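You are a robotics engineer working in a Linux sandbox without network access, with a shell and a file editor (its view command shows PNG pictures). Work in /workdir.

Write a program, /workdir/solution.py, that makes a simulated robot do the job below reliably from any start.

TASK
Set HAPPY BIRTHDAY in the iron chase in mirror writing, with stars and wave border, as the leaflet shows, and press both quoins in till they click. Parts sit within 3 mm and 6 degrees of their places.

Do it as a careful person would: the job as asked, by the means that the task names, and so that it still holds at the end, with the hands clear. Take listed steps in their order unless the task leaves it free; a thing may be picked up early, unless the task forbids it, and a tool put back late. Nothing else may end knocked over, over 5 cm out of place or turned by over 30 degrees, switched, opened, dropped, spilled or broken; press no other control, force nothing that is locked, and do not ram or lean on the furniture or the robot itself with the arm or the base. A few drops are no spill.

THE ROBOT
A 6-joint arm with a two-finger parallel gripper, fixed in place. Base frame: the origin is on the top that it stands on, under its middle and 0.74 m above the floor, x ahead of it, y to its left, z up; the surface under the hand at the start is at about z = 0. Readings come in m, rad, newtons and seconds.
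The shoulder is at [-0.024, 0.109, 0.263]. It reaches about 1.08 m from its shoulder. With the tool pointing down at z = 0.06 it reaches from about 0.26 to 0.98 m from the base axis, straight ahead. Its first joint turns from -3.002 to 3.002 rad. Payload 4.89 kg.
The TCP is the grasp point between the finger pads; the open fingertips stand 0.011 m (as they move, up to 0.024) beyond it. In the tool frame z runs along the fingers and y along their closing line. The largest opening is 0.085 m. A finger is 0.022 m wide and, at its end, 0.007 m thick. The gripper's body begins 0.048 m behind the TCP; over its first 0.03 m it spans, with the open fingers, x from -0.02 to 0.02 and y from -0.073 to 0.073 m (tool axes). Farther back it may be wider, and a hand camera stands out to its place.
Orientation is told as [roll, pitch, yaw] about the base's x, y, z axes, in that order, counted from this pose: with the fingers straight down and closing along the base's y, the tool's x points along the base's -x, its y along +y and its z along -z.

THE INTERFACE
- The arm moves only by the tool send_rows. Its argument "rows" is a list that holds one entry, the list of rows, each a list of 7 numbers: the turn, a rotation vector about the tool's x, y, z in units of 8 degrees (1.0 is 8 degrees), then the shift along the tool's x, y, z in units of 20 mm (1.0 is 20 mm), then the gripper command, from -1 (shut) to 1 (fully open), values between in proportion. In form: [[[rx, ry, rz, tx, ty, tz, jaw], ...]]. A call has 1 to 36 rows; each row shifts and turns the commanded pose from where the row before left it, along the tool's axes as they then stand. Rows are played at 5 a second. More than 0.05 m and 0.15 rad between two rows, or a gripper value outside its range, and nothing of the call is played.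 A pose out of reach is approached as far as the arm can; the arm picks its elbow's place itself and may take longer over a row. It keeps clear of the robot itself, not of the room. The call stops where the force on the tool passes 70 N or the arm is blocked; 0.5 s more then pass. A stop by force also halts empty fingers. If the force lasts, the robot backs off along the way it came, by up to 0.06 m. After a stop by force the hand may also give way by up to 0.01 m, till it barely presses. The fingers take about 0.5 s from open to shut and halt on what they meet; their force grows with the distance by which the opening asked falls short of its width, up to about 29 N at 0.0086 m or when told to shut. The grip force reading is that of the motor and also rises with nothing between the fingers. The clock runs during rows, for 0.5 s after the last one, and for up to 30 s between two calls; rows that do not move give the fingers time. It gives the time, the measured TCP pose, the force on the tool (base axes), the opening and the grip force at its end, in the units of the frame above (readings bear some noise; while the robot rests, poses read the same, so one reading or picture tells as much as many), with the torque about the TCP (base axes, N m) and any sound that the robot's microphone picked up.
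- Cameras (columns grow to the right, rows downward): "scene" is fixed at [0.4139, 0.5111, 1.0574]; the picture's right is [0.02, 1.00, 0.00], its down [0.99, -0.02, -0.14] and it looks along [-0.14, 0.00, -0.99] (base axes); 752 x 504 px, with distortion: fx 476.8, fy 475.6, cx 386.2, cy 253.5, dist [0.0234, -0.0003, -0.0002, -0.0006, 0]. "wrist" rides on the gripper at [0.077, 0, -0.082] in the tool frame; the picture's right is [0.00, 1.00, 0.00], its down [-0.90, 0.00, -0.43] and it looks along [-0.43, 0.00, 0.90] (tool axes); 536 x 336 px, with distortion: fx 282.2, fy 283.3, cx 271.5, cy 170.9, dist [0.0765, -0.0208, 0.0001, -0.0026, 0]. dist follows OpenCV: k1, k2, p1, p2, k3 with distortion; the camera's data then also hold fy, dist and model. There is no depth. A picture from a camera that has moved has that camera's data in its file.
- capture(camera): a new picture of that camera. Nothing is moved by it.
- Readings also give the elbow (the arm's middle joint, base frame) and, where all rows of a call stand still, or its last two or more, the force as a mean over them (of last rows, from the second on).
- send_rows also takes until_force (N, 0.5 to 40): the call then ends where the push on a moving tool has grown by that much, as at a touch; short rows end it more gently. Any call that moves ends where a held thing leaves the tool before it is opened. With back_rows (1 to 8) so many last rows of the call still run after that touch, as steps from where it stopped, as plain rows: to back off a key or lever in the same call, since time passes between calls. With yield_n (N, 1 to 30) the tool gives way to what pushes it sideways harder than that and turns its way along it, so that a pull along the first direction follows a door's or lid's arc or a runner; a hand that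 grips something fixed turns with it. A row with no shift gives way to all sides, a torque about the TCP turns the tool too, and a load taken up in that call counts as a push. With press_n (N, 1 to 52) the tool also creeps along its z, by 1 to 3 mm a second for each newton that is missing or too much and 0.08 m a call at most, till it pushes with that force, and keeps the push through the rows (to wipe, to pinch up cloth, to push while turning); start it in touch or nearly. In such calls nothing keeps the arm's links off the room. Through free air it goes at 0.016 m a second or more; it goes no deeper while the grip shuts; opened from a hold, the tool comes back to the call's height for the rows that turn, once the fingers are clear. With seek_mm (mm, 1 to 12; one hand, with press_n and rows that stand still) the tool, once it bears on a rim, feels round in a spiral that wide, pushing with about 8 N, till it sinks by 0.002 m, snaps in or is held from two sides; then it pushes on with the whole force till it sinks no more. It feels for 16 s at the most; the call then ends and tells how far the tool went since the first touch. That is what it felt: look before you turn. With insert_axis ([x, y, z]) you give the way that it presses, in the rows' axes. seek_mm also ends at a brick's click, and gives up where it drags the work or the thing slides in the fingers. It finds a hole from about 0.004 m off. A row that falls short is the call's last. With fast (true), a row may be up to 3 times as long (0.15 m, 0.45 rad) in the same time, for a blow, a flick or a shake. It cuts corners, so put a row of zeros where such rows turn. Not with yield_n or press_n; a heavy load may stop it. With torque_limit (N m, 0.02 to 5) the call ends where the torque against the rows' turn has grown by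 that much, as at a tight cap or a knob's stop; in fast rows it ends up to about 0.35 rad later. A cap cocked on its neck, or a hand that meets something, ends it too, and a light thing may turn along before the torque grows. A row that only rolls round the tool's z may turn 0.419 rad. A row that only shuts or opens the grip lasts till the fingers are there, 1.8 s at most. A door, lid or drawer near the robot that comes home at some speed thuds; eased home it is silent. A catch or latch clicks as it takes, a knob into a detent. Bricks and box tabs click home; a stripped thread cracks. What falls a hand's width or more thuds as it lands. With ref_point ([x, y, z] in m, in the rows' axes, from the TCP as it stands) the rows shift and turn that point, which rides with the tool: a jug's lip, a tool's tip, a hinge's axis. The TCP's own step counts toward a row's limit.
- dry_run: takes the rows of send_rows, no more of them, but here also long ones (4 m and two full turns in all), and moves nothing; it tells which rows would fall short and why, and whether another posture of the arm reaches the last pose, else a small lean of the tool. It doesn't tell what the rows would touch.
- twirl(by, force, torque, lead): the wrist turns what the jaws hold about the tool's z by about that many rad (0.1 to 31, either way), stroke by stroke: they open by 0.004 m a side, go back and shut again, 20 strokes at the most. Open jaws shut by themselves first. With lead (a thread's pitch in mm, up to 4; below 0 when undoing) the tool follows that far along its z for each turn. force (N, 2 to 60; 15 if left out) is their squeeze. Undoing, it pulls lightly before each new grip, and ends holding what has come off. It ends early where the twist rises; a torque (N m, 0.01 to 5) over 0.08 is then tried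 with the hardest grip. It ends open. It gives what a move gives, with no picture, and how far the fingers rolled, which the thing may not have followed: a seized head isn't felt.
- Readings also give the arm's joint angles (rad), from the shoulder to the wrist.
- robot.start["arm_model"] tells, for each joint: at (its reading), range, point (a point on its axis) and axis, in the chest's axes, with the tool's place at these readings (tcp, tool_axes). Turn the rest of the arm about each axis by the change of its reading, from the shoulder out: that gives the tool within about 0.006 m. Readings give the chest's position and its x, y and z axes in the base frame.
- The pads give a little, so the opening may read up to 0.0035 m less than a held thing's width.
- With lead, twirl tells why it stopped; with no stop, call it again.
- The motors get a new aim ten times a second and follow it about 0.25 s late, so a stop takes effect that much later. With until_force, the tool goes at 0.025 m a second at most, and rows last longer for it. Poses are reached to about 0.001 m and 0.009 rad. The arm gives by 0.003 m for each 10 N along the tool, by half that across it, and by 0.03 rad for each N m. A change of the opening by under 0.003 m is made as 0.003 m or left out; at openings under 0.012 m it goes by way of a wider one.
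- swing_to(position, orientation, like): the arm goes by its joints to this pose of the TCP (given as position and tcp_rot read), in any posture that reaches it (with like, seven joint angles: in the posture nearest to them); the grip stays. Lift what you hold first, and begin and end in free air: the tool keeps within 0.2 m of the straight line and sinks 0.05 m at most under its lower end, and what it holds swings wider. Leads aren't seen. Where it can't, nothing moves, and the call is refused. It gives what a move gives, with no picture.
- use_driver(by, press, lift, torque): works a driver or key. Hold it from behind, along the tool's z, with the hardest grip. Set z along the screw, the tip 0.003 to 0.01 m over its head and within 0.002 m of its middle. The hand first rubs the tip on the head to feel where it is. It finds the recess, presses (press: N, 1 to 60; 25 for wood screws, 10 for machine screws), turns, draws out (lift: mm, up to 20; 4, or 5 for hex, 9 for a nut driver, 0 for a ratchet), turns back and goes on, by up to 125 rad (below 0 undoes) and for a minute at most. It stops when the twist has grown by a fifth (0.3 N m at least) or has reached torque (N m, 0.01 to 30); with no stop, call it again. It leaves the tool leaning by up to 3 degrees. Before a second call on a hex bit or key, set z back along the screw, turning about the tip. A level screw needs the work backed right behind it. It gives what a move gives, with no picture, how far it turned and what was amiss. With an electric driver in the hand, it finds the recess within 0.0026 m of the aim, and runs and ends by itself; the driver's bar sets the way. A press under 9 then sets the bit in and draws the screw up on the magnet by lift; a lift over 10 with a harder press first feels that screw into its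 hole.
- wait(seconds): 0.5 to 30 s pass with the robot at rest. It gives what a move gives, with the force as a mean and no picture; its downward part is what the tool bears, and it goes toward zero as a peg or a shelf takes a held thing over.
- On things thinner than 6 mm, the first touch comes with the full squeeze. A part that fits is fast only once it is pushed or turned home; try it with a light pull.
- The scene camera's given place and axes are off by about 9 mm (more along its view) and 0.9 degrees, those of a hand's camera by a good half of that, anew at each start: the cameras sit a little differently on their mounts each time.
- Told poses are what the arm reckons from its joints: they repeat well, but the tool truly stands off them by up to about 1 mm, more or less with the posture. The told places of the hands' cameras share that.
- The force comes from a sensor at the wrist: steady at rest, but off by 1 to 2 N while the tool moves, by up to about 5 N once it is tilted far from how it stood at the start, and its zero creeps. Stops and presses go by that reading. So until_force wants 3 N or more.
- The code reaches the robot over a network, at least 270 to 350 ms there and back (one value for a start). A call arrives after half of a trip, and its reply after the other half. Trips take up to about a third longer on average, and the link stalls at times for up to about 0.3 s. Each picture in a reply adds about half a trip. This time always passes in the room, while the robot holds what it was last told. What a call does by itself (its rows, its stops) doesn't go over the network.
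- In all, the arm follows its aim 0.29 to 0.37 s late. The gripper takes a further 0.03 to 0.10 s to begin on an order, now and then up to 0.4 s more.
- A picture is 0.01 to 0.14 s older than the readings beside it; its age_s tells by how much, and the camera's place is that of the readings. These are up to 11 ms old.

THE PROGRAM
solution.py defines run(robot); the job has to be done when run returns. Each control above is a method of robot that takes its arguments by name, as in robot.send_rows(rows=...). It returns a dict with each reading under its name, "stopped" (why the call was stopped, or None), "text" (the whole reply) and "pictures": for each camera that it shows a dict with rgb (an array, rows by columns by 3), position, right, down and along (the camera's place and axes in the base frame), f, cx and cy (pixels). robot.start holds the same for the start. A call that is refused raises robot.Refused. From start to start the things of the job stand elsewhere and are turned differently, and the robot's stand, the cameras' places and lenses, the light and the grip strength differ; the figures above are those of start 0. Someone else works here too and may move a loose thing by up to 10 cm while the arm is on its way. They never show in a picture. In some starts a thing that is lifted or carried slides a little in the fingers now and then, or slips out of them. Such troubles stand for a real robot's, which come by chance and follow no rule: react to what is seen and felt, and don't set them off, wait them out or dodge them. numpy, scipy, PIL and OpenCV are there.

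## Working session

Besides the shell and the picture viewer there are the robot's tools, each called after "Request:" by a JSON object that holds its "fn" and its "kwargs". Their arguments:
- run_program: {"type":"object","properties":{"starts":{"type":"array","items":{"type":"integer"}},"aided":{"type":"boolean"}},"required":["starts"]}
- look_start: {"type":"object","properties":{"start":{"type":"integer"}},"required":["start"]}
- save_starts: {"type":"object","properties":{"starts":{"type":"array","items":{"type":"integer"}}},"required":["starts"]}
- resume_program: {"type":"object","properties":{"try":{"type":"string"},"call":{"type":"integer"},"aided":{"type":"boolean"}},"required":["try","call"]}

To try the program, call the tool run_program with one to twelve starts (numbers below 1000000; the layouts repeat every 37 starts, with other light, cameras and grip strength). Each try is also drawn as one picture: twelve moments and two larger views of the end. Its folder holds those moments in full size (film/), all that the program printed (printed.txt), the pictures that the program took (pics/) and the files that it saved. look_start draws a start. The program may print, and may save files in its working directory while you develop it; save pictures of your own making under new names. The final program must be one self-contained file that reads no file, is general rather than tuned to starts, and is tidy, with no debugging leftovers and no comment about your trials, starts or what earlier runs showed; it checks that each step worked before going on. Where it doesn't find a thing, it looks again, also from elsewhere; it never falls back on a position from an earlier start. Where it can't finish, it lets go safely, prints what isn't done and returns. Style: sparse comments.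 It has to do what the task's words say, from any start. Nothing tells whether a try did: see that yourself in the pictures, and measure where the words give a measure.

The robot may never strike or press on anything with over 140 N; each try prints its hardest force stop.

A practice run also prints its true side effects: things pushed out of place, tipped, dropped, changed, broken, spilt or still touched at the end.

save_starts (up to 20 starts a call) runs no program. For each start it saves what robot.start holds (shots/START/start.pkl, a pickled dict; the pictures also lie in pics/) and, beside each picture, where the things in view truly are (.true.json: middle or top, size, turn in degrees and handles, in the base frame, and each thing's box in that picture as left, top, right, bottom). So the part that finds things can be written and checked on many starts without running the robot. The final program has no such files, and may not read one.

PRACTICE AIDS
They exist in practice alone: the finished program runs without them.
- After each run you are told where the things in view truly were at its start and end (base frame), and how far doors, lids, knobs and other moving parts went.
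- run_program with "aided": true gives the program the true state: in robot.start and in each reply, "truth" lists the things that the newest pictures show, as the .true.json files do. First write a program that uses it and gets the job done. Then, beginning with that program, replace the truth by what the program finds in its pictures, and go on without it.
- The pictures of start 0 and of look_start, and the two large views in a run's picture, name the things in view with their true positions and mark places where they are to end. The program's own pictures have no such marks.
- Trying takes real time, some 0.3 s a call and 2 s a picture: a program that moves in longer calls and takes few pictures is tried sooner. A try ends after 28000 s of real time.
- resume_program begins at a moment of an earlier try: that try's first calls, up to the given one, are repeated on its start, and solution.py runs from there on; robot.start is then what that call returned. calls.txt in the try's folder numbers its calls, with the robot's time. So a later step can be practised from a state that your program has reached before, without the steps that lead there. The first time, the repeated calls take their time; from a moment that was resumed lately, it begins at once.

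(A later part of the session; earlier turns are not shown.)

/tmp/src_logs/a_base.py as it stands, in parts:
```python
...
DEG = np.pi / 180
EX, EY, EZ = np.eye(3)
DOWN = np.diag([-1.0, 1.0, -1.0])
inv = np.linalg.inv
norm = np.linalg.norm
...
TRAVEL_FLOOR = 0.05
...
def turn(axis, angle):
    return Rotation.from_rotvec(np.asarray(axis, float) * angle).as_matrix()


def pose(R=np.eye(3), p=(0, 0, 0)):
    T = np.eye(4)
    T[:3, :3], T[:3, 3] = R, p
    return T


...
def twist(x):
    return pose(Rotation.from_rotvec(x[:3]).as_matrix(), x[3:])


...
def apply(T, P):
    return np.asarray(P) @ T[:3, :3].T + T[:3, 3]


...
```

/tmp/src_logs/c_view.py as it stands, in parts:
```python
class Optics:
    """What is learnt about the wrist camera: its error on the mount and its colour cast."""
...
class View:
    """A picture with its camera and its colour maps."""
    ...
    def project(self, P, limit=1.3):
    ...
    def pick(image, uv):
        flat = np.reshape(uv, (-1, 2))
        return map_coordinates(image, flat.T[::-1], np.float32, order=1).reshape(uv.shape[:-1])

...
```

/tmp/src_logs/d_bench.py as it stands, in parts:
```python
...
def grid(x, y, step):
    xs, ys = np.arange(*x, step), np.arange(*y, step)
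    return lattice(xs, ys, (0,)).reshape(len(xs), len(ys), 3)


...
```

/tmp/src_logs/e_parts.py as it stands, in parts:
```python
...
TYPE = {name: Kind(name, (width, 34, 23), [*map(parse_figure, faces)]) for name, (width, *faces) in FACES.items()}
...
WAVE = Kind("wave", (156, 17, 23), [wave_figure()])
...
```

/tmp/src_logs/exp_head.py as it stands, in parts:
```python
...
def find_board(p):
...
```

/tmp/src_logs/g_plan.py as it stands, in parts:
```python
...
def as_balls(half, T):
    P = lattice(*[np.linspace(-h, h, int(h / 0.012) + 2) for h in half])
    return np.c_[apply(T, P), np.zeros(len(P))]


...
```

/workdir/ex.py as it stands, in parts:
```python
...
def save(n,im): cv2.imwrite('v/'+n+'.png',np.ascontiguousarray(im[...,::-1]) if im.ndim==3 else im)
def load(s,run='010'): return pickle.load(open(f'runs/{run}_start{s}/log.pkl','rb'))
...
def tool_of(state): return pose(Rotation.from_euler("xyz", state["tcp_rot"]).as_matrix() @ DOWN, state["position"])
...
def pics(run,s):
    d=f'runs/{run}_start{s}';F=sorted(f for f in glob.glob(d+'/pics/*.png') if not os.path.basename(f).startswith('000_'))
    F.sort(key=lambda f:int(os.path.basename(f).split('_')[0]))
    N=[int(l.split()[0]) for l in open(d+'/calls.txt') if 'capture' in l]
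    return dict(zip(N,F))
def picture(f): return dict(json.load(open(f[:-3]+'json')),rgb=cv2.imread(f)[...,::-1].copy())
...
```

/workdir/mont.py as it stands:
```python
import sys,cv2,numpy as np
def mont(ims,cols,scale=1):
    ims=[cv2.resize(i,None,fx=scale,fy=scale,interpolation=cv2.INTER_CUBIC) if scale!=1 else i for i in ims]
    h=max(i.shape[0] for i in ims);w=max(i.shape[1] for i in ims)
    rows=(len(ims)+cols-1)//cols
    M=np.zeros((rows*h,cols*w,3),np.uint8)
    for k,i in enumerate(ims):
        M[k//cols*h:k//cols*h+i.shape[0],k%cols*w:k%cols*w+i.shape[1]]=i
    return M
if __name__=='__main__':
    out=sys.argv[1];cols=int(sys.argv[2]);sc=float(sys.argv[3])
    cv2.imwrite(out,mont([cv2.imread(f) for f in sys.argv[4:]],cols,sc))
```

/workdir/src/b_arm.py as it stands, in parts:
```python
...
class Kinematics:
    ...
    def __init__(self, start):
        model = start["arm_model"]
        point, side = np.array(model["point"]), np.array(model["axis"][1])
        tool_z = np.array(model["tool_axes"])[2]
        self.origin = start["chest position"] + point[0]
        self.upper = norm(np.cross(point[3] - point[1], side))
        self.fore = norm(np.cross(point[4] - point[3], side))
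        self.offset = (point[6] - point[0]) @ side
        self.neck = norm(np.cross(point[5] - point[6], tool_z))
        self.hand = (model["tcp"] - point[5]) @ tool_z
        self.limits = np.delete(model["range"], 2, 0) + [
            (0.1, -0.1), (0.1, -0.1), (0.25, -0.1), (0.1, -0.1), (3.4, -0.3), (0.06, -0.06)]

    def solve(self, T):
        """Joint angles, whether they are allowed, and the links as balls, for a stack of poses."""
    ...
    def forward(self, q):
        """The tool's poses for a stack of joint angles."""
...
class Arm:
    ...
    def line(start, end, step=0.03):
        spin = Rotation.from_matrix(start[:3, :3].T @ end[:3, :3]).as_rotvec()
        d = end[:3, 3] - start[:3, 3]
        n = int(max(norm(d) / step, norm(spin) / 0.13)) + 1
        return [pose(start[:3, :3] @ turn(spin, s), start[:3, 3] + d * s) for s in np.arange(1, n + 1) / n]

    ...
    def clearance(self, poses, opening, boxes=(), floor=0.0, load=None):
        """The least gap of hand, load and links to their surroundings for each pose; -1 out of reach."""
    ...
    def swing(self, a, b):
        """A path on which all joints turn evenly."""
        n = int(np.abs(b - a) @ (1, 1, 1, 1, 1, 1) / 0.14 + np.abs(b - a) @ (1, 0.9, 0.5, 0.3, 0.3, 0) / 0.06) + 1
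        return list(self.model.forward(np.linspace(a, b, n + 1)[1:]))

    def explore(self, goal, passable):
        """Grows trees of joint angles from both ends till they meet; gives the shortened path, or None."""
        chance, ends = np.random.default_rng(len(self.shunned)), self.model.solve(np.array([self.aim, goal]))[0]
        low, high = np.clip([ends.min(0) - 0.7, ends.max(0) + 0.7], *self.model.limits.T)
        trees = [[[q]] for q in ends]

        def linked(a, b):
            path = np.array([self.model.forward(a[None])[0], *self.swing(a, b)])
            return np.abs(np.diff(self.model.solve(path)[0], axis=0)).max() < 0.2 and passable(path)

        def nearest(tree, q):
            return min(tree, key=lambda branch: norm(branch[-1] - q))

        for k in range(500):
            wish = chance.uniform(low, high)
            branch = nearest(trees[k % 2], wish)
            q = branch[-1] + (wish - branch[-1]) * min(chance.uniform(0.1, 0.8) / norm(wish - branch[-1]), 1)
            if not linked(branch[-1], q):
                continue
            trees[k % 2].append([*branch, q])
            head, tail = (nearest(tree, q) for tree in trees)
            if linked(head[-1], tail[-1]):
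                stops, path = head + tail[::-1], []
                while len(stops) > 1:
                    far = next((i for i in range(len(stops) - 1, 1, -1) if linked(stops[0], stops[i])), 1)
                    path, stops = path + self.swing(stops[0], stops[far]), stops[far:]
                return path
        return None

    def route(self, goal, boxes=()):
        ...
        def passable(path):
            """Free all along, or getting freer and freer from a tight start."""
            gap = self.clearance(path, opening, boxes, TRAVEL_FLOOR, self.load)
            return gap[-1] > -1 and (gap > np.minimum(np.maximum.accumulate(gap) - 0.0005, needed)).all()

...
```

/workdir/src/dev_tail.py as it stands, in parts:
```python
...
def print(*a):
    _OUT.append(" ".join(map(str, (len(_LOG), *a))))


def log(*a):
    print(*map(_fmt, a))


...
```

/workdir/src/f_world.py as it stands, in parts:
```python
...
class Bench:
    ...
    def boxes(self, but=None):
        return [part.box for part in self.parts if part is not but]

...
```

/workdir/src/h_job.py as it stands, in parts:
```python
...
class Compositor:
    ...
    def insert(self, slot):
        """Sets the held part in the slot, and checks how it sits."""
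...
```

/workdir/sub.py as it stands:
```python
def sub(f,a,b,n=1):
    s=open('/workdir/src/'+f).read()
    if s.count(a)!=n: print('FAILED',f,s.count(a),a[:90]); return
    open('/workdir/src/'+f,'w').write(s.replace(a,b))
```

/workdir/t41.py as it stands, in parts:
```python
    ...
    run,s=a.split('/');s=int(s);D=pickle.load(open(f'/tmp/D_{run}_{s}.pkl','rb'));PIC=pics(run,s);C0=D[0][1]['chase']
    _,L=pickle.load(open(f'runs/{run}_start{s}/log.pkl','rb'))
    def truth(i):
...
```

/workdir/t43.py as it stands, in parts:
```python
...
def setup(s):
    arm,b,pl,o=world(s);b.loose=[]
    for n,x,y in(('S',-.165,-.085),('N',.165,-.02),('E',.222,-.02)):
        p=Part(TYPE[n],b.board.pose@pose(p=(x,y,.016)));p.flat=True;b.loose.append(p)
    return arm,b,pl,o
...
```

```bash
cd /workdir && export OMP_NUM_THREADS=1 && cat > t53.py <<'EOF'
exec(open('/workdir/ex.py').read())
import re
for d in sorted(glob.glob('runs/02[2-9]_start*')+glob.glob('runs/03*_start*')):
    if len(sys.argv)>1 and not any(d.startswith('runs/'+a) for a in sys.argv[1:]): continue
    if not os.path.exists(d+'/log.pkl'): continue
    st,L=pickle.load(open(d+'/log.pkl','rb'));run,s=re.findall(r'\d+',d)
    B=find_board(picture(pics(run,s)[1]))
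    state=st;H=[];
    for i,(n,k,r) in enumerate(L):
        if n!='send_rows':continue
        if 0.008<state['opening']<0.045 and state['grip_force']>15 and k['rows'][0][0][6]==-1:
            T=tool_of(state);P=[]
            for row in k['rows'][0]:
                T=T@twist(np.r_[np.array(row[:3])*8*DEG,np.array(row[3:6])*0.02]);P.append(apply(inv(B),T[:3,3]))
            H+=[(i,*p) for p in P]
        state=r
    H=np.array(H)
    hi=H[H[:,3]>0.16];ed=H[H[:,2]<-0.27]
    print(run,s,int(s)%37,'rows',len(H),'high rows',len(hi),sorted(set(hi[:,0].astype(int).tolist())),'max %.2f'%H[:,3].max(),'edge rows',len(ed),'min y %.3f'%H[:,2].min())
EOF
python3 t53.py
```

```text
022 111 0 rows 1097 high rows 0 [] max 0.10 edge rows 0 min y -0.222
022 116 5 rows 1367 high rows 17 [456] max 0.19 edge rows 0 min y -0.245
022 123 12 rows 1169 high rows 0 [] max 0.12 edge rows 0 min y -0.204
022 126 15 rows 1810 high rows 84 [204, 205, 270, 271] max 0.35 edge rows 54 min y -0.314
022 132 21 rows 1511 high rows 110 [333, 334, 335, 439, 440, 441] max 0.35 edge rows 0 min y -0.181
022 144 33 rows 1101 high rows 0 [] max 0.10 edge rows 5 min y -0.307
023 149 1 rows 1075 high rows 0 [] max 0.10 edge rows 0 min y -0.194
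023 151 3 rows 1330 high rows 32 [180, 181] max 0.22 edge rows 0 min y -0.163
023 152 4 rows 1331 high rows 0 [] max 0.13 edge rows 0 min y -0.250
023 155 7 rows 1385 high rows 0 [] max 0.15 edge rows 0 min y -0.198
023 158 10 rows 1256 high rows 0 [] max 0.11 edge rows 0 min y -0.207
023 159 11 rows 1198 high rows 0 [] max 0.10 edge rows 0 min y -0.137
024 199 14 rows 1327 high rows 0 [] max 0.10 edge rows 0 min y -0.177
024 201 16 rows 1145 high rows 0 [] max 0.11 edge rows 0 min y -0.217
024 202 17 rows 1165 high rows 0 [] max 0.11 edge rows 0 min y -0.193
024 204 19 rows 1191 high rows 0 [] max 0.10 edge rows 0 min y -0.185
024 205 20 rows 1369 high rows 0 [] max 0.10 edge rows 0 min y -0.201
024 208 23 rows 1540 high rows 93 [374, 375, 376] max 0.31 edge rows 4 min y -0.289
025 246 24 rows 1196 high rows 0 [] max 0.13 edge rows 0 min y -0.169
025 248 26 rows 1299 high rows 0 [] max 0.13 edge rows 0 min y -0.235
025 251 29 rows 1125 high rows 0 [] max 0.10 edge rows 0 min y -0.190
025 252 30 rows 1014 high rows 0 [] max 0.10 edge rows 0 min y -0.197
025 254 32 rows 1346 high rows 72 [360, 361, 413, 414] max 0.43 edge rows 5 min y -0.286
025 256 34 rows 1495 high rows 0 [] max 0.12 edge rows 0 min y -0.218
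025 257 35 rows 1256 high rows 0 [] max 0.10 edge rows 4 min y -0.291
026 302 6 rows 1278 high rows 7 [432] max 0.18 edge rows 0 min y -0.198
026 309 13 rows 1671 high rows 16 [169, 170] max 0.22 edge rows 0 min y -0.211
026 311 15 rows 1273 high rows 30 [228] max 0.44 edge rows 4 min y -0.274
026 321 25 rows 1511 high rows 7 [495] max 0.18 edge rows 0 min y -0.246
026 326 30 rows 1371 high rows 0 [] max 0.13 edge rows 0 min y -0.172
026 332 36 rows 1190 high rows 0 [] max 0.10 edge rows 0 min y -0.159
```

```bash
cd /workdir && export OMP_NUM_THREADS=1 && cat > t54.py <<'EOF'
exec(open('/workdir/ex.py').read())
ims=[]
for s in (15,6,13,30):
    st=pickle.load(open(f'shots/{s}/start.pkl','rb'));p=st['pictures']['scene']
    B=find_board(p);v=View(p,Optics())
    P=apply(B,grid((-0.9,0.9),(-0.6,0.5),0.003)-EZ*0.0045)
    im=np.dstack([v.pick(v.rgb[...,c].astype(np.float32),v.project(P)) for c in range(3)]).astype(np.uint8).transpose(1,0,2)[::-1].copy()
    for y in (-0.3,-0.35,-0.4): cv2.line(im,(0,int((0.5-y)/0.003)),(600,int((0.5-y)/0.003)),(255,0,0),1)
    ims.append(im)
save('m',np.vstack([np.hstack(ims[:2]),np.hstack(ims[2:])]))
EOF
python3 t54.py
```

```text
(no output)
```

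View /workdir/v/m.png

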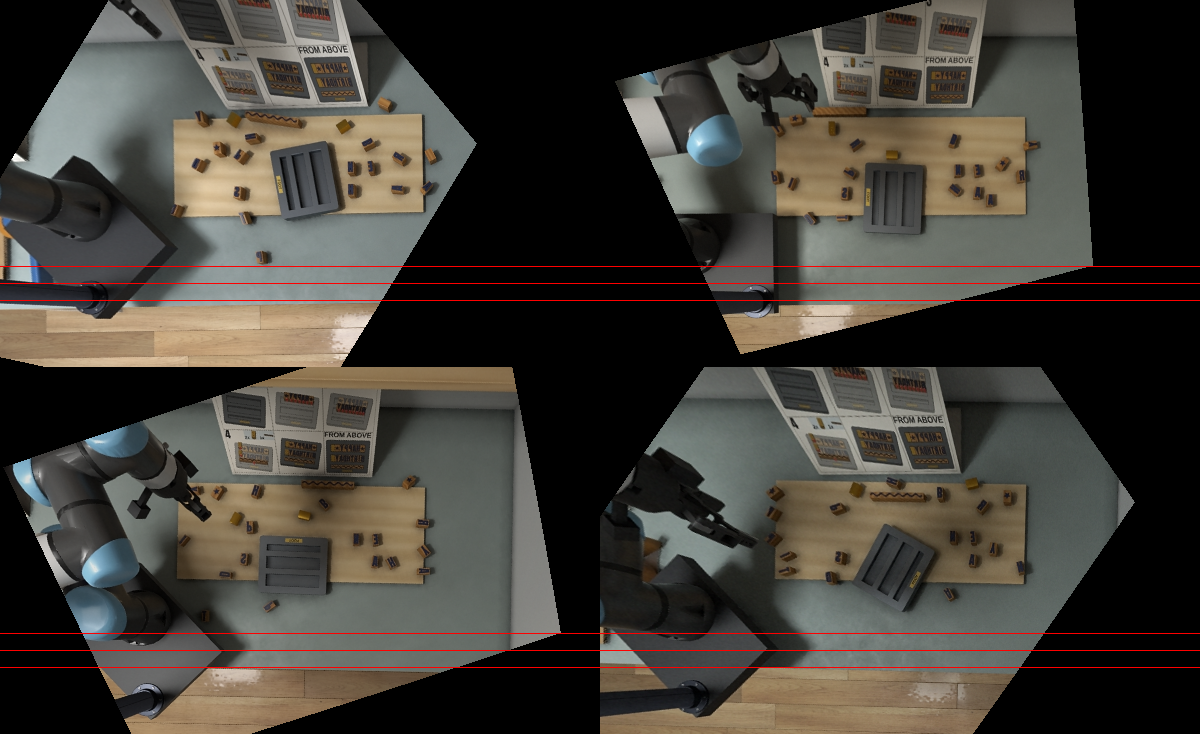

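```bash
cd /workdir && cat t43.py; echo ------; cat t44.py; echo -----; cat t45.py
```

```text
exec(open('/workdir/t39.py').read().split("if __name__")[0])
def setup(s):
    arm,b,pl,o=world(s);b.loose=[]
    for n,x,y in(('S',-.165,-.085),('N',.165,-.02),('E',.222,-.02)):
        p=Part(TYPE[n],b.board.pose@pose(p=(x,y,.016)));p.flat=True;b.loose.append(p)
    return arm,b,pl,o
def sample(b,rng,xr=(-.38,.3),yr=(.06,.17)):
    while 1:
        kind=[TYPE['I'],TYPE['D'],TYPE['*'],QUOIN,QUOIN,WAVE][rng.integers(6)]
        R=[np.eye(3),np.eye(3),np.eye(3),turn(EY,np.pi/2),turn(EY,-np.pi/2),turn(EY,np.pi)][rng.integers(6)] if kind is not WAVE else turn(EX,np.pi/2*rng.choice([0,0,0,1,3]))
        p=apply(b.board.pose,(rng.uniform(*xr),rng.uniform(*yr),0));gap=apply(inv(b.board.pose),p)[1]>.15
        a=heading_of(b.board.pose)+(rng.integers(4)*np.pi/2 if gap else rng.uniform(0,7))
        T=resting(kind,turn(EZ,a)@R,p,float(b.level(p)));P=apply(T,lattice(*[np.linspace(-h,h,int(h/.004)+2) for h in kind.half]))
        if b.level(p)>.02 or min(box_distance(x,P).min() for x in[b.board.box,b.chase.box,*b.boxes(),*b.arm.room,*b.arm.STAND])<-.0005:continue
        return Part(kind,T)
def solve(pl,part):
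    sl=[x for x in forme() if x.kind is part.kind][0]
    if part.up[2]>0 and pl.setting_grasp(part,sl): return 'direct'
    return 'T' if pl.transfer(part,sl) else 'shove' if pl.shove(part,sl) else 'fetch' if pl.fetch(part,sl) else 'STUCK'
def show(b,part):
    q=inv(b.board.pose)@part.pose
    return f"{part.kind.name} up {part.up.astype(int)} at {(q[:3,3]*1e3).round()} long {round(np.degrees(np.arctan2(*q[1::-1,int(part.kind is not WAVE)])))%180} chase {round(box_distance(b.chase.box,part.place)*1e3)}"
if __name__=='__main__':
  from collections import Counter
  for s in map(int,sys.argv[2:]):
    arm,b,pl,o=setup(s);rng=np.random.default_rng(s);C=Counter();print('layout',s,(o*1e3).round(),'chase',(apply(inv(b.board.pose),b.chase.place)*1e3).round())
    for i in range(int(sys.argv[1])):
        part=sample(b,rng);b.loose.append(part);t0=time.time()
        how=solve(pl,part);C[how]+=1
        if how not in('direct','T'):print(' ',show(b,part),how,round(time.time()-t0,1),flush=True)
        b.loose.remove(part)
    print(C)
------
exec(open('/workdir/t43.py').read().split("if __name__=='__main__':\n  from")[0])
arm,b,pl,o=setup(15);B=b.board.pose
def trial(part,others=()):
    b.loose+= [part,*others];t0=time.time();how=solve(pl,part);extra=''
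    sl=[x for x in forme() if x.kind is part.kind][0]
    if how in('T','fetch'):
        g,l=(pl.transfer if how=='T' else pl.fetch)(part,sl);extra=f'lean {-(part.pose@g.tool)[2,2]:.2f} tip {(apply(g.tool,EZ*fingertip(g.width))*1e3).round()} gap {pl.room_for((part.pose@g.tool)[None],g,pl.obstacles(part))[0]*1e3:.1f} to {(apply(inv(B),l[:3,3])*1e3).round()}'
    if how=='shove':
        s,e=pl.shove(part,sl);extra=f'z {(inv(B)@s)[:3,2]} way {(B[:3,:3].T@(e-s)[:3,3]*1e3).round()}'
    print(show(b,part),how,round(time.time()-t0,1),extra,flush=True)
    for p in [part,*others]: b.loose.remove(p)
def q(a): return Part(QUOIN,B@pose(turn(EZ,a*DEG)@turn(EY,-np.pi/2),(-.182,.1335,.0135)))
if sys.argv[1]=='w':
  for a in (0,5,-5,11):
    trial(Part(WAVE,B@pose(turn(EZ,a*DEG),(-.062,.129,.016))),[q(30)])
  trial(Part(WAVE,B@pose(turn(EX,np.pi/2),(.04,.161,.004))))
  trial(Part(WAVE,B@pose(turn(EX,np.pi/2),(-.08,.161,.004))))
  trial(Part(WAVE,B@pose(turn(EX,np.pi/2),(-.08,.11,.013))))
else:
  for a in range(0,360,30): trial(q(a))
-----
exec(open('/workdir/t43.py').read().split("if __name__=='__main__':\n  from")[0])
arm,b,pl,o=setup(int(sys.argv[1]));B=b.board.pose
print(o)
for x in (-.08,.04):
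  part=Part(WAVE,B@pose(turn(EX,np.pi/2),(x,.161,.004)));b.loose.append(part);T=part.pose
  for s in (1,-1):
    print(x,s,[(l,(B[:3,:3].T@t[:3,2]).round(2).tolist()) for l,w,t in pl.strokes(part,unit(T[:3,0]*(s,s,0)),part.half[0])])
  b.loose.remove(part)
sl=forme()[-3]
for x in np.arange(-.45,.45,.06):
  part=Part(WAVE,B@pose(turn(EX,np.pi/2),(x,.161,.004)));b.loose.append(part)
  print(round(x,2),[len(pl.pickups(part,part.pose,u,0)) for u in (EZ,EX,-EX,EY)],bool(pl.transfer(part,sl)),flush=True);b.loose.remove(part)
```

```bash
cd /workdir && export OMP_NUM_THREADS=1 && head -30 t39.py && cat > /tmp/e3.py <<'EOF'
import sys
sys.path.insert(0, '/workdir')
from sub import sub
sub('b_arm.py', '''        trees = [[[q]] for q in ends]

        def linked(a, b):
            path = np.array([self.model.forward(a[None])[0], *self.swing(a, b)])
            return np.abs(np.diff(self.model.solve(path)[0], axis=0)).max() < 0.2 and passable(path)
''', '''        trees, straight = [[[q]] for q in ends], np.linspace(self.aim[:3, 3], goal[:3, 3], 30)

        def linked(a, b):
            path = np.array([self.model.forward(a[None])[0], *self.swing(a, b)])
            close = norm((path[:, None, :3, 3] - straight) / leeway, axis=-1).min(1).max() < 1
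            return close and np.abs(np.diff(self.model.solve(path)[0], axis=0)).max() < 0.2 and passable(path)
''')
sub('b_arm.py', '''        for k in range(500):
            wish = chance.uniform(low, high)
''', '''        for k in range(900 if len(self.load) else 500):
            wish, leeway = chance.uniform(low, high), np.inf
            if len(self.load):  # a load stays low and near the straight line
                T, leeway = self.model.forward(wish[None]), np.array([1, 1, 0.5]) * (0.1 + 0.0005 * k)
                T[0, :3, 3] = chance.choice(straight) + chance.uniform((-0.7, -0.7, 0), 0.7) * leeway
                wish = self.model.solve(T)[0][0]
''')
EOF
cp -r src /tmp/src_026; python3 /tmp/e3.py
cat > t55.py <<'EOF'
exec(open('/workdir/t43.py').read().split("if __name__=='__main__':\n  from")[0])
cases=[('022',116,[456]),('022',126,[204,205]),('022',126,[270,271]),('022',132,[333,335]),('022',132,[439,441]),('023',151,[180,181]),('024',208,[374,376]),('025',254,[360,361]),('025',254,[413,414]),('026',309,[169,170]),('026',302,[432]),('026',321,[495])]
def report(arm,b,goal,tag):
    t0=time.time()
    try: p=np.array(arm.route(goal,b.boxes()))
    except Trouble as e: print(tag,'FAIL',round(time.time()-t0,1));return
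    P=apply(inv(b.board.pose),p[:,:3,3]);print(tag,'rows',len(p),'maxz %.2f'%p[:,2,3].max(),'miny %.2f'%P[:,1].min(),'ends z %.2f %.2f'%(arm.aim[2,3],goal[2,3]),'t',round(time.time()-t0,1),flush=True)
for run,s,c in cases:
    st,L=pickle.load(open(f'runs/{run}_start{s}/log.pkl','rb'))
    arm,b,pl,o=setup(s%37)
    i=c[0]
    while L[i-1][0]=='send_rows' and len(L[i-1][1]['rows'][0])==36:i-=1
    j=c[-1]
    while len(L[j][1]['rows'][0])==36 and L[j+1][0]=='send_rows':j+=1
    a=[r for n,k,r in L[:i] if 'position' in r][-1]
    arm.state=a;arm.aim=arm.tool;arm.jaw=0;arm.load=as_balls(TYPE['D'].half,pose(p=(0,0,.02)))
    report(arm,b,tool_of(L[j][2]),f'{run} {s} {i}-{j}')
EOF
SRC=/tmp/src_026 python3 t55.py > o1.txt 2>&1 & python3 t55.py > o2.txt 2>&1; wait; cat o1.txt; echo; cat o2.txt
```

```text
exec(open('/workdir/rp.py').read())
def world(s):
    st=pickle.load(open(f'shots/{s}/start.pkl','rb'));arm=Arm(Dummy(st));b=Bench(arm);T={}
    for c in('scene','wrist'):
        for t in json.load(open(f'shots/{s}/pics/000_{c}.true.json'))['things']:T[(t['name'],tuple(t['centre']))]=t
    B=find_board(st['pictures']['scene']);o=apply(inv(B),[0,0,0]);R=turn(EZ,round(yaw(B)/45)*45*DEG)
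    o=np.array([np.clip(round((o[0]+.011)/.05),-11,-9)*.05-.011,np.clip(round((o[1]+.011)/.05),-6,-4)*.05-.011,-.0045])
    if s==9:o[0]=-.511
    b.board=Board(pose(R,-R@o));L=Leaflet(b.board.pose);L.edges=1;arm.room=room_boxes(b.board.pose,L)
    c=[t for t in T.values() if 'chase' in t['name']][0]
    b.chase=Chase(pose(turn(EZ,c['turn']*DEG if 'turn' in c else c['yaw']*DEG),c['centre']),[])
    for t in T.values():
        n=t['name']
        if 'block' in n:
            k=TYPE['*' if 'star' in n else n.split()[1].upper()];z=t['centre'][2];lv=float(b.level(np.array(t['centre'])))
            a=(t['turn'] if 'turn' in t else t['yaw'])*DEG
            R=turn(EZ,a)@(np.eye(3) if z-lv>0.0112 or z>0.014 and lv==0 or abs(z-0.017)<.002 else turn(EY,np.pi/2))
            b.loose.append(Part(k,pose(R,t['centre'])))
    return arm,b,Planner(b),o
if __name__=='__main__':
  for s in map(int,sys.argv[1:]) if sys.argv[1:] else range(37):
    arm,b,pl,o=world(s);msg=[]
    for sl in forme():
        G=pl.setting_grasps(sl.kind,sl)
        if not G: msg.append('NO '+sl.kind.name+str(sl.channel));continue
        pitch=round(np.degrees(np.arccos(-G[0].tool[2,2])))
        gap=max(arm.clearance([b.chase.pose@sl.seat@g.tool,hover(b.chase.pose@sl.seat@g.tool)],0.034).min() for g in G)
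        if pitch or gap<0.006: msg.append(f'{sl.kind.name}{sl.channel}:p{pitch}g{gap*1e3:.0f}')
    for part in b.loose:
        sl=[x for x in forme() if x.kind is part.kind]
022 116 456-458 rows 99 maxz 0.19 miny -0.23 ends z 0.09 0.09 t 0.7
022 126 204-205 rows 67 maxz 0.45 miny -0.25 ends z 0.09 0.09 t 0.1
022 126 270-272 rows 75 maxz 0.42 miny -0.07 ends z 0.10 0.10 t 0.2
022 132 332-335 rows 74 maxz 0.12 miny -0.13 ends z 0.08 0.09 t 0.1
022 132 439-441 rows 106 maxz 0.46 miny -0.32 ends z 0.09 0.09 t 0.2
023 151 180-181 rows 18 maxz 0.18 miny 0.06 ends z 0.09 0.09 t 0.0
024 208 374-377 rows 18 maxz 0.10 miny 0.01 ends z 0.09 0.10 t 0.0
025 254 360-361 rows 32 maxz 0.15 miny -0.04 ends z 0.09 0.09 t 0.1
025 254 413-415 rows 86 maxz 0.24 miny 0.04 ends z 0.09 0.09 t 0.1
026 309 167-170 rows 87 maxz 0.12 miny 0.01 ends z 0.09 0.09 t 0.5
026 302 432-432 rows 13 maxz 0.14 miny -0.00 ends z 0.15 0.09 t 0.0
026 321 495-495 rows 18 maxz 0.15 miny -0.20 ends z 0.08 0.15 t 0.0

022 116 456-458 rows 101 maxz 0.13 miny 0.02 ends z 0.09 0.09 t 0.3
022 126 204-205 rows 64 maxz 0.10 miny -0.24 ends z 0.09 0.09 t 0.1
022 126 270-272 rows 75 maxz 0.11 miny -0.00 ends z 0.10 0.10 t 0.1
022 132 332-335 rows 83 maxz 0.10 miny -0.16 ends z 0.08 0.09 t 0.2
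022 132 439-441 rows 91 maxz 0.09 miny 0.04 ends z 0.09 0.09 t 0.2
023 151 180-181 rows 18 maxz 0.18 miny 0.06 ends z 0.09 0.09 t 0.0
024 208 374-377 rows 18 maxz 0.10 miny 0.01 ends z 0.09 0.10 t 0.0
025 254 360-361 rows 26 maxz 0.10 miny 0.06 ends z 0.09 0.09 t 0.0
025 254 413-415 rows 98 maxz 0.12 miny 0.03 ends z 0.09 0.09 t 0.2
026 309 167-170 rows 93 maxz 0.10 miny 0.08 ends z 0.09 0.09 t 0.7
026 302 432-432 rows 13 maxz 0.14 miny -0.00 ends z 0.15 0.09 t 0.0
026 321 495-495 rows 18 maxz 0.15 miny -0.20 ends z 0.08 0.15 t 0.0
```

```bash
cd /workdir && export OMP_NUM_THREADS=1 && cat > t56.py <<'EOF'
exec(open('/workdir/t43.py').read().split("if __name__=='__main__':\n  from")[0])
Z=[];F=0;TT=[];Y=[]
for s in (15,2,18,21,5,33,6,13,25,9):
    arm,b,pl,o=setup(s);rng=np.random.default_rng(s)
    calls=[0];ex=arm.explore
    def spy(*a):
        calls[0]+=1;return ex(*a)
    arm.explore=spy
    def rnd(load):
        while 1:
            p=apply(b.board.pose,(rng.uniform(-.37,.37),rng.uniform(-.25,.16),rng.uniform(.07,.1)))
            a=rng.uniform(0,7);R=turn((np.cos(a),np.sin(a),0),rng.choice([0,10,30,45,60])*DEG)@turn(EZ,rng.uniform(0,7))@DOWN
            T=pose(R,p)
            if arm.clearance([T],.034,b.boxes(),TRAVEL_FLOOR,load)[0]>.003:return T
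    for i in range(40):
        load=as_balls((WAVE if i%4==0 else TYPE['D']).half,pose(p=(0,0,.02)))
        arm.aim=rnd(load);goal=rnd(load);arm.load=load;arm.jaw=0;arm.state=dict(arm.state,opening=.034);arm.shunned=[];calls[0]=0;t0=time.time()
        try:p=np.array(arm.route(goal,b.boxes()))
        except Trouble:F+=1;print('fail',s,i,round(time.time()-t0,1),flush=True);continue
        if calls[0]:Z.append(p[:,2,3].max());TT.append(time.time()-t0);Y.append(apply(inv(b.board.pose),p[:,:3,3])[:,1].min())
print('explored',len(Z),'fails',F,'z pct',np.percentile(Z,[50,75,90,100]),'y',np.percentile(Y,[0,10,25]),'t',np.percentile(TT,[50,90,100]))
EOF
SRC=/tmp/src_026 python3 t56.py > o1.txt 2>&1 & python3 t56.py > o2.txt 2>&1; wait; cat o1.txt; echo; cat o2.txt
```

```text
explored 21 fails 0 z pct [0.181 0.21  0.369 0.456] y [-0.321 -0.276 -0.218] t [0.116 0.319 0.444]

explored 21 fails 0 z pct [0.113 0.122 0.133 0.15 ] y [-0.247 -0.218 -0.182] t [0.206 0.941 1.016]
```

```bash
cd /workdir && sed -n '/^25[0-9] /,/^30[0-9] /p' runs/026_start309/out.txt | grep -v " confirm .* True\| seated " | cut -c1-170 | grep -v " part " ; grep "^2[5-9][0-9] part <T" runs/026_start309/out.txt; echo; sed -n '/^35[0-9] /,/^50[0-9] /p' runs/026_start321/out.txt | grep -v " confirm .* True\| seated " | cut -c1-170 | grep -v " part <[SENq]"
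```

```text
251 sink True [-5.5 -0.  -0.9] [-0.9, -0.5, -0.2]
253 slide True [ 1.1 -0.3  0.2]
256 take <T e0.75 L0.94 v4 sure flat > [  -0.    0. 1000.] [-280.3 -254.5    7. ] lean 0.77 ASKEW
261 grip True 15.1m
261 shift to [   0.    0. 1000.] [120.  60.  16.]
264 trouble 661.70
273 shift to [   0.    0. 1000.] [-90.  90.  16.]
276 trouble 703.40
285 shift to [   0.    0. 1000.] [-90.  90.  16.]
288 trouble 747.10
297 shift to [   0.    0. 1000.] [-90.  90.  16.]
305 staged <T e0.82 L0.99 v1 sure flat > [  -0.   -0. 1000.]

352 shove <wave e0.00 L0.00 v3 sure flat > [  -0. 1000.    0.] [ 19.5 163.4   4. ] [93.1 87.8  0. ]
373 shove <wave e0.33 L0.00 v4 sure flat > [   0. 1000.   -0.] [139.4 160.7   4. ] [27.5 26.2  0. ]
394 take <quoin e0.62 v5 sure flat > [1000.   -0.    0.] [97.8 82.6 13.5] lean 1.00 
399 grip True 34.0m
399 shift to [1000.    0.    0.] [-270.    90.    13.5]
411 staged <quoin e0.61 v3 sure flat > [1000.    0.    0.]
411 Looking again: 'wave' cannot be taken where it lies
411 trouble 1086.60
420 chase True [-0.  -0.   1.  -0.2  1.9 -0. ]
430 part <wave e0.00 L0.00 v5 > [173.4 157.    4.4] [  -3.5 -579.5 -815. ]
430 Looking again: 'wave' cannot be taken where it lies
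430 trouble 1172.10
449 part <wave e0.00 L0.00 v5 > [173.3 157.    4.2] [   1.2 -659.2 -752. ]
449 Looking again: 'wave' cannot be taken where it lies
449 trouble 1273.70
468 part <wave e0.34 L0.00 v5 flat > [174.  160.3   4. ] [  -0. 1000.   -0.]
468 take <wave e0.34 L0.00 v5 flat > [  -0. 1000.   -0.] [174.  160.3   4. ] lean 1.00 
470 confirm wave False <wave e0.00 L0.00 v1 flat > [-0.  -4.8 -0.   2.9  0.  -0.2]
476 grip True 20.7m
476 shift to [   0. 1000.    0.] [  30. -210.    4.]
478 SLID [ 0.  63.8 -0.  -0.5  0.  -1.1]
488 staged <wave e0.29 L0.49 v3 sure flat > [   -0. -1000.    -0.]
488 take <wave e0.29 L0.49 v3 sure flat > [   -0. -1000.    -0.] [  27.4 -208.7    4. ] lean 0.50 
490 grip False 35.2m
490 take <wave e0.29 L0.12 v3 sure flat > [   -0. -1000.    -0.] [  31.5 -207.6    4. ] lean 0.50 
495 grip True 23.2m
495 shift to [1000.    0.    0.] [-240.   -30.    82.5]
497 SLID [-0.  30.3  0.   0.8  0.   0.1]
501 staged <wave e0.29 L0.00 v3 sure flat > [1000.    0.    0.]
```

```bash
cd /workdir && export OMP_NUM_THREADS=1 && cat sh.py calls.py; python3 calls.py 026 309 256 306 | cut -c1-220; python3 sh.py 026 321 412-470
```

```text
# sh.py run start call... -> v/m.png
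exec(open('/workdir/ex.py').read())
run,s=sys.argv[1:3];P=pics(run,s);K=[]
for a in sys.argv[3:]:
    if '-' in a: lo,hi=map(int,a.split('-'));K+=[k for k in P if lo<=k<=hi]
    else: K.append(min(P,key=lambda k:abs(k-int(a))))
ims=[]
for k in K:
    im=cv2.resize(cv2.imread(P[k]),(536,336));cv2.putText(im,str(k),(5,20),0,.7,(0,0,255),2);ims.append(im)
n=3 if len(ims)>4 else 2
while len(ims)%n:ims.append(ims[0]*0)
cv2.imwrite('v/m.png',np.vstack([np.hstack(ims[i:i+n]) for i in range(0,len(ims),n)]));print(K)
import sys,pickle,numpy as np
run,s,a,b=sys.argv[1:5]
st,L=pickle.load(open(f'runs/{run}_start{s}/log.pkl','rb'))
np.set_printoptions(precision=3,suppress=True,linewidth=200)
for i in range(int(a),int(b)+1):
    n,k,r=L[i-1]
    if n=='capture':print(i,'capture');continue
    print(i,len(k['rows'][0]),{x:y for x,y in k.items() if x!='rows'},np.array(r['position']),np.array(r['tcp_rot']),'F',np.array(r['force']),'M',np.array(r['moment']),r['opening'],r['grip_force'],str(r['stopped'])[:50],r.get('heard') or '')
256 capture
257 9 {} [ 0.193 -0.084  0.083] [0.002 0.693 0.168] F [ 0.3  0.2 -1.5] M [-0.03  0.17  0.01] 0.0429 0.0 None 
258 capture
259 13 {'until_force': 8} [ 0.192 -0.085  0.029] [0.002 0.694 0.157] F [-0.1  0.5 -0.2] M [-0.06 -0.01  0.04] 0.0429 0.1 None 
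260 2 {} [ 0.192 -0.085  0.029] [0.002 0.694 0.159] F [-0.1  0.5 -0.1] M [-0.05  0.    0.04] 0.0151 29.8 None 
261 4 {} [ 0.192 -0.084  0.083] [0.002 0.689 0.159] F [ 1.9  0.4 -4.1] M [-0.09  0.    0.07] 0.0151 29.9 None 
262 15 {} [ 0.682 -0.172  0.093] [ 0.005  0.691 -1.15 ] F [-1.2  2.1 -0.8] M [-0.21 -0.09 -0.01] 0.0151 30.0 None 
263 capture
264 11 {'until_force': 8} [ 0.682 -0.173  0.053] [ 0.005  0.689 -1.15 ] F [-1.1  1.  -2. ] M [ 0.04 -0.03 -0.03] 0.0151 29.1 stopped in row 11: the force on the tool changed b 
265 4 {} [ 0.682 -0.172  0.109] [ 0.005  0.691 -1.15 ] F [-1.5  1.1 -1.8] M [ 0.02 -0.07 -0.09] 0.0151 29.8 None 
266 17 {} [ 0.656 -0.15   0.157] [-0.079  0.158  1.023] F [-0.7 -0.3 -0.5] M [ 0.04 -0.08  0.02] 0.0151 29.7 None 
267 capture
268 22 {} [ 0.696 -0.151  0.156] [-0.148  0.192 -1.876] F [-0.4  1.1 -0.7] M [-0.15 -0.04  0.01] 0.0151 30.1 None 
269 capture
270 22 {} [ 0.451 -0.171  0.157] [0.    0.152 0.782] F [-0.1  1.4 -0.4] M [-0.19 -0.01  0.04] 0.0151 29.9 None 
271 capture
272 24 {} [ 0.468 -0.157  0.157] [-0.002  0.157 -2.356] F [-0.9  0.7 -0.3] M [-0.12 -0.13  0.02] 0.0151 30.0 None 
273 capture
274 5 {} [0.529 0.    0.093] [ 0.     0.689 -2.201] F [-2.4 -0.1  0.3] M [-0.02 -0.21 -0.15] 0.0151 29.9 None 
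275 capture
276 11 {'until_force': 8} [0.529 0.    0.051] [ 0.     0.689 -2.201] F [-2.2  0.3  0.1] M [-0.07 -0.21 -0.14] 0.0151 30.3 stopped in row 11: the force on the tool changed b 
277 4 {} [0.529 0.    0.106] [ 0.     0.689 -2.202] F [-2.5  0.6 -0.8] M [-0.04 -0.27 -0.17] 0.0151 29.7 None 
278 27 {} [0.52  0.024 0.155] [-0.148  0.188  1.258] F [-0.8  0.6 -1. ] M [-0.11 -0.13  0.02] 0.0151 29.5 None 
279 capture
280 23 {} [0.569 0.018 0.157] [-0.152  0.192 -1.878] F [-1.1  1.   0.4] M [-0.19 -0.17 -0.02] 0.0151 29.7 None 
281 capture
282 23 {} [ 0.451 -0.17   0.158] [-0.005  0.152  0.784] F [0.1 0.6 0.4] M [-0.07  0.    0.04] 0.0151 29.7 None 
283 capture
284 24 {} [ 0.468 -0.156  0.157] [-0.002  0.152 -2.356] F [-1.  -0.2 -0.7] M [ 0.   -0.14 -0.02] 0.0151 29.4 None 
285 capture
286 5 {} [0.528 0.    0.093] [ 0.     0.695 -2.205] F [-1.6  0.5  0.1] M [-0.08 -0.12 -0.12] 0.0151 30.1 None 
287 capture
288 11 {'until_force': 8} [0.529 0.    0.05 ] [ 0.002  0.695 -2.203] F [-2.1  0.   0.1] M [-0.02 -0.18 -0.15] 0.0151 29.7 stopped in row 11: the force on the tool changed b 
289 4 {} [0.529 0.    0.105] [ 0.004  0.694 -2.202] F [-2.7  0.6 -0.9] M [-0.02 -0.3  -0.21] 0.0151 29.7 None 
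290 27 {} [0.52  0.023 0.156] [-0.15   0.189  1.26 ] F [-0.5 -0.6 -0.2] M [ 0.1  -0.05  0.02] 0.0151 29.8 None 
291 capture
292 23 {} [0.569 0.019 0.156] [-0.148  0.192 -1.878] F [-2.2  0.8 -0.5] M [-0.12 -0.28 -0.06] 0.0151 29.5 None 
293 capture
294 23 {} [ 0.451 -0.169  0.157] [-0.002  0.152  0.782] F [-0.6  1.   0.5] M [-0.14 -0.1   0.05] 0.0151 29.7 None 
295 capture
296 24 {} [ 0.467 -0.156  0.157] [-0.004  0.152 -2.354] F [-1.5  0.2  0.5] M [-0.03 -0.17 -0.02] 0.0151 29.7 None 
297 capture
298 5 {} [0.528 0.    0.093] [ 0.005  0.696 -2.197] F [-1.9 -0.7  0.5] M [ 0.04 -0.13 -0.06] 0.0151 29.9 None 
299 capture
300 11 {'until_force': 8} [0.529 0.    0.048] [ 0.005  0.696 -2.197] F [-2.1  0.1  0.1] M [-0.06 -0.2  -0.11] 0.0151 30.5 stopped in row 11: the force on the tool changed b 
301 17 {'until_force': 3} [0.529 0.    0.047] [ 0.005  0.7   -2.197] F [-1.9  0.6  0. ] M [-0.09 -0.17 -0.15] 0.0151 29.9 stopped in row 5: the force on the tool changed by 
302 2 {} [0.529 0.    0.047] [ 0.     0.693 -2.199] F [-2.1  0.6 -0.1] M [-0.09 -0.2  -0.16] 0.0232 0.1 None 
303 4 {} [0.528 0.    0.102] [ 0.     0.693 -2.199] F [-2.4 -0.3 -0.5] M [ 0.05 -0.25 -0.13] 0.0232 0.0 None 
304 5 {} [ 0.538 -0.003  0.08 ] [-0.007  0.237 -1.836] F [-0.7  0.2  0.5] M [-0.03 -0.07  0.  ] 0.0853 0.0 None 
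305 capture
306 9 {} [0.55  0.021 0.101] [ 0.    -0.002 -0.604] F [-0.8  0.5  0.1] M [-0.09 -0.09 -0.02] 0.0464 0.0 None 
[414, 416, 418, 420, 422, 424, 426, 428, 430, 433, 435, 437, 439, 441, 443, 445, 447, 449, 452, 454, 456, 458, 460, 462, 464, 466, 468, 470]
```

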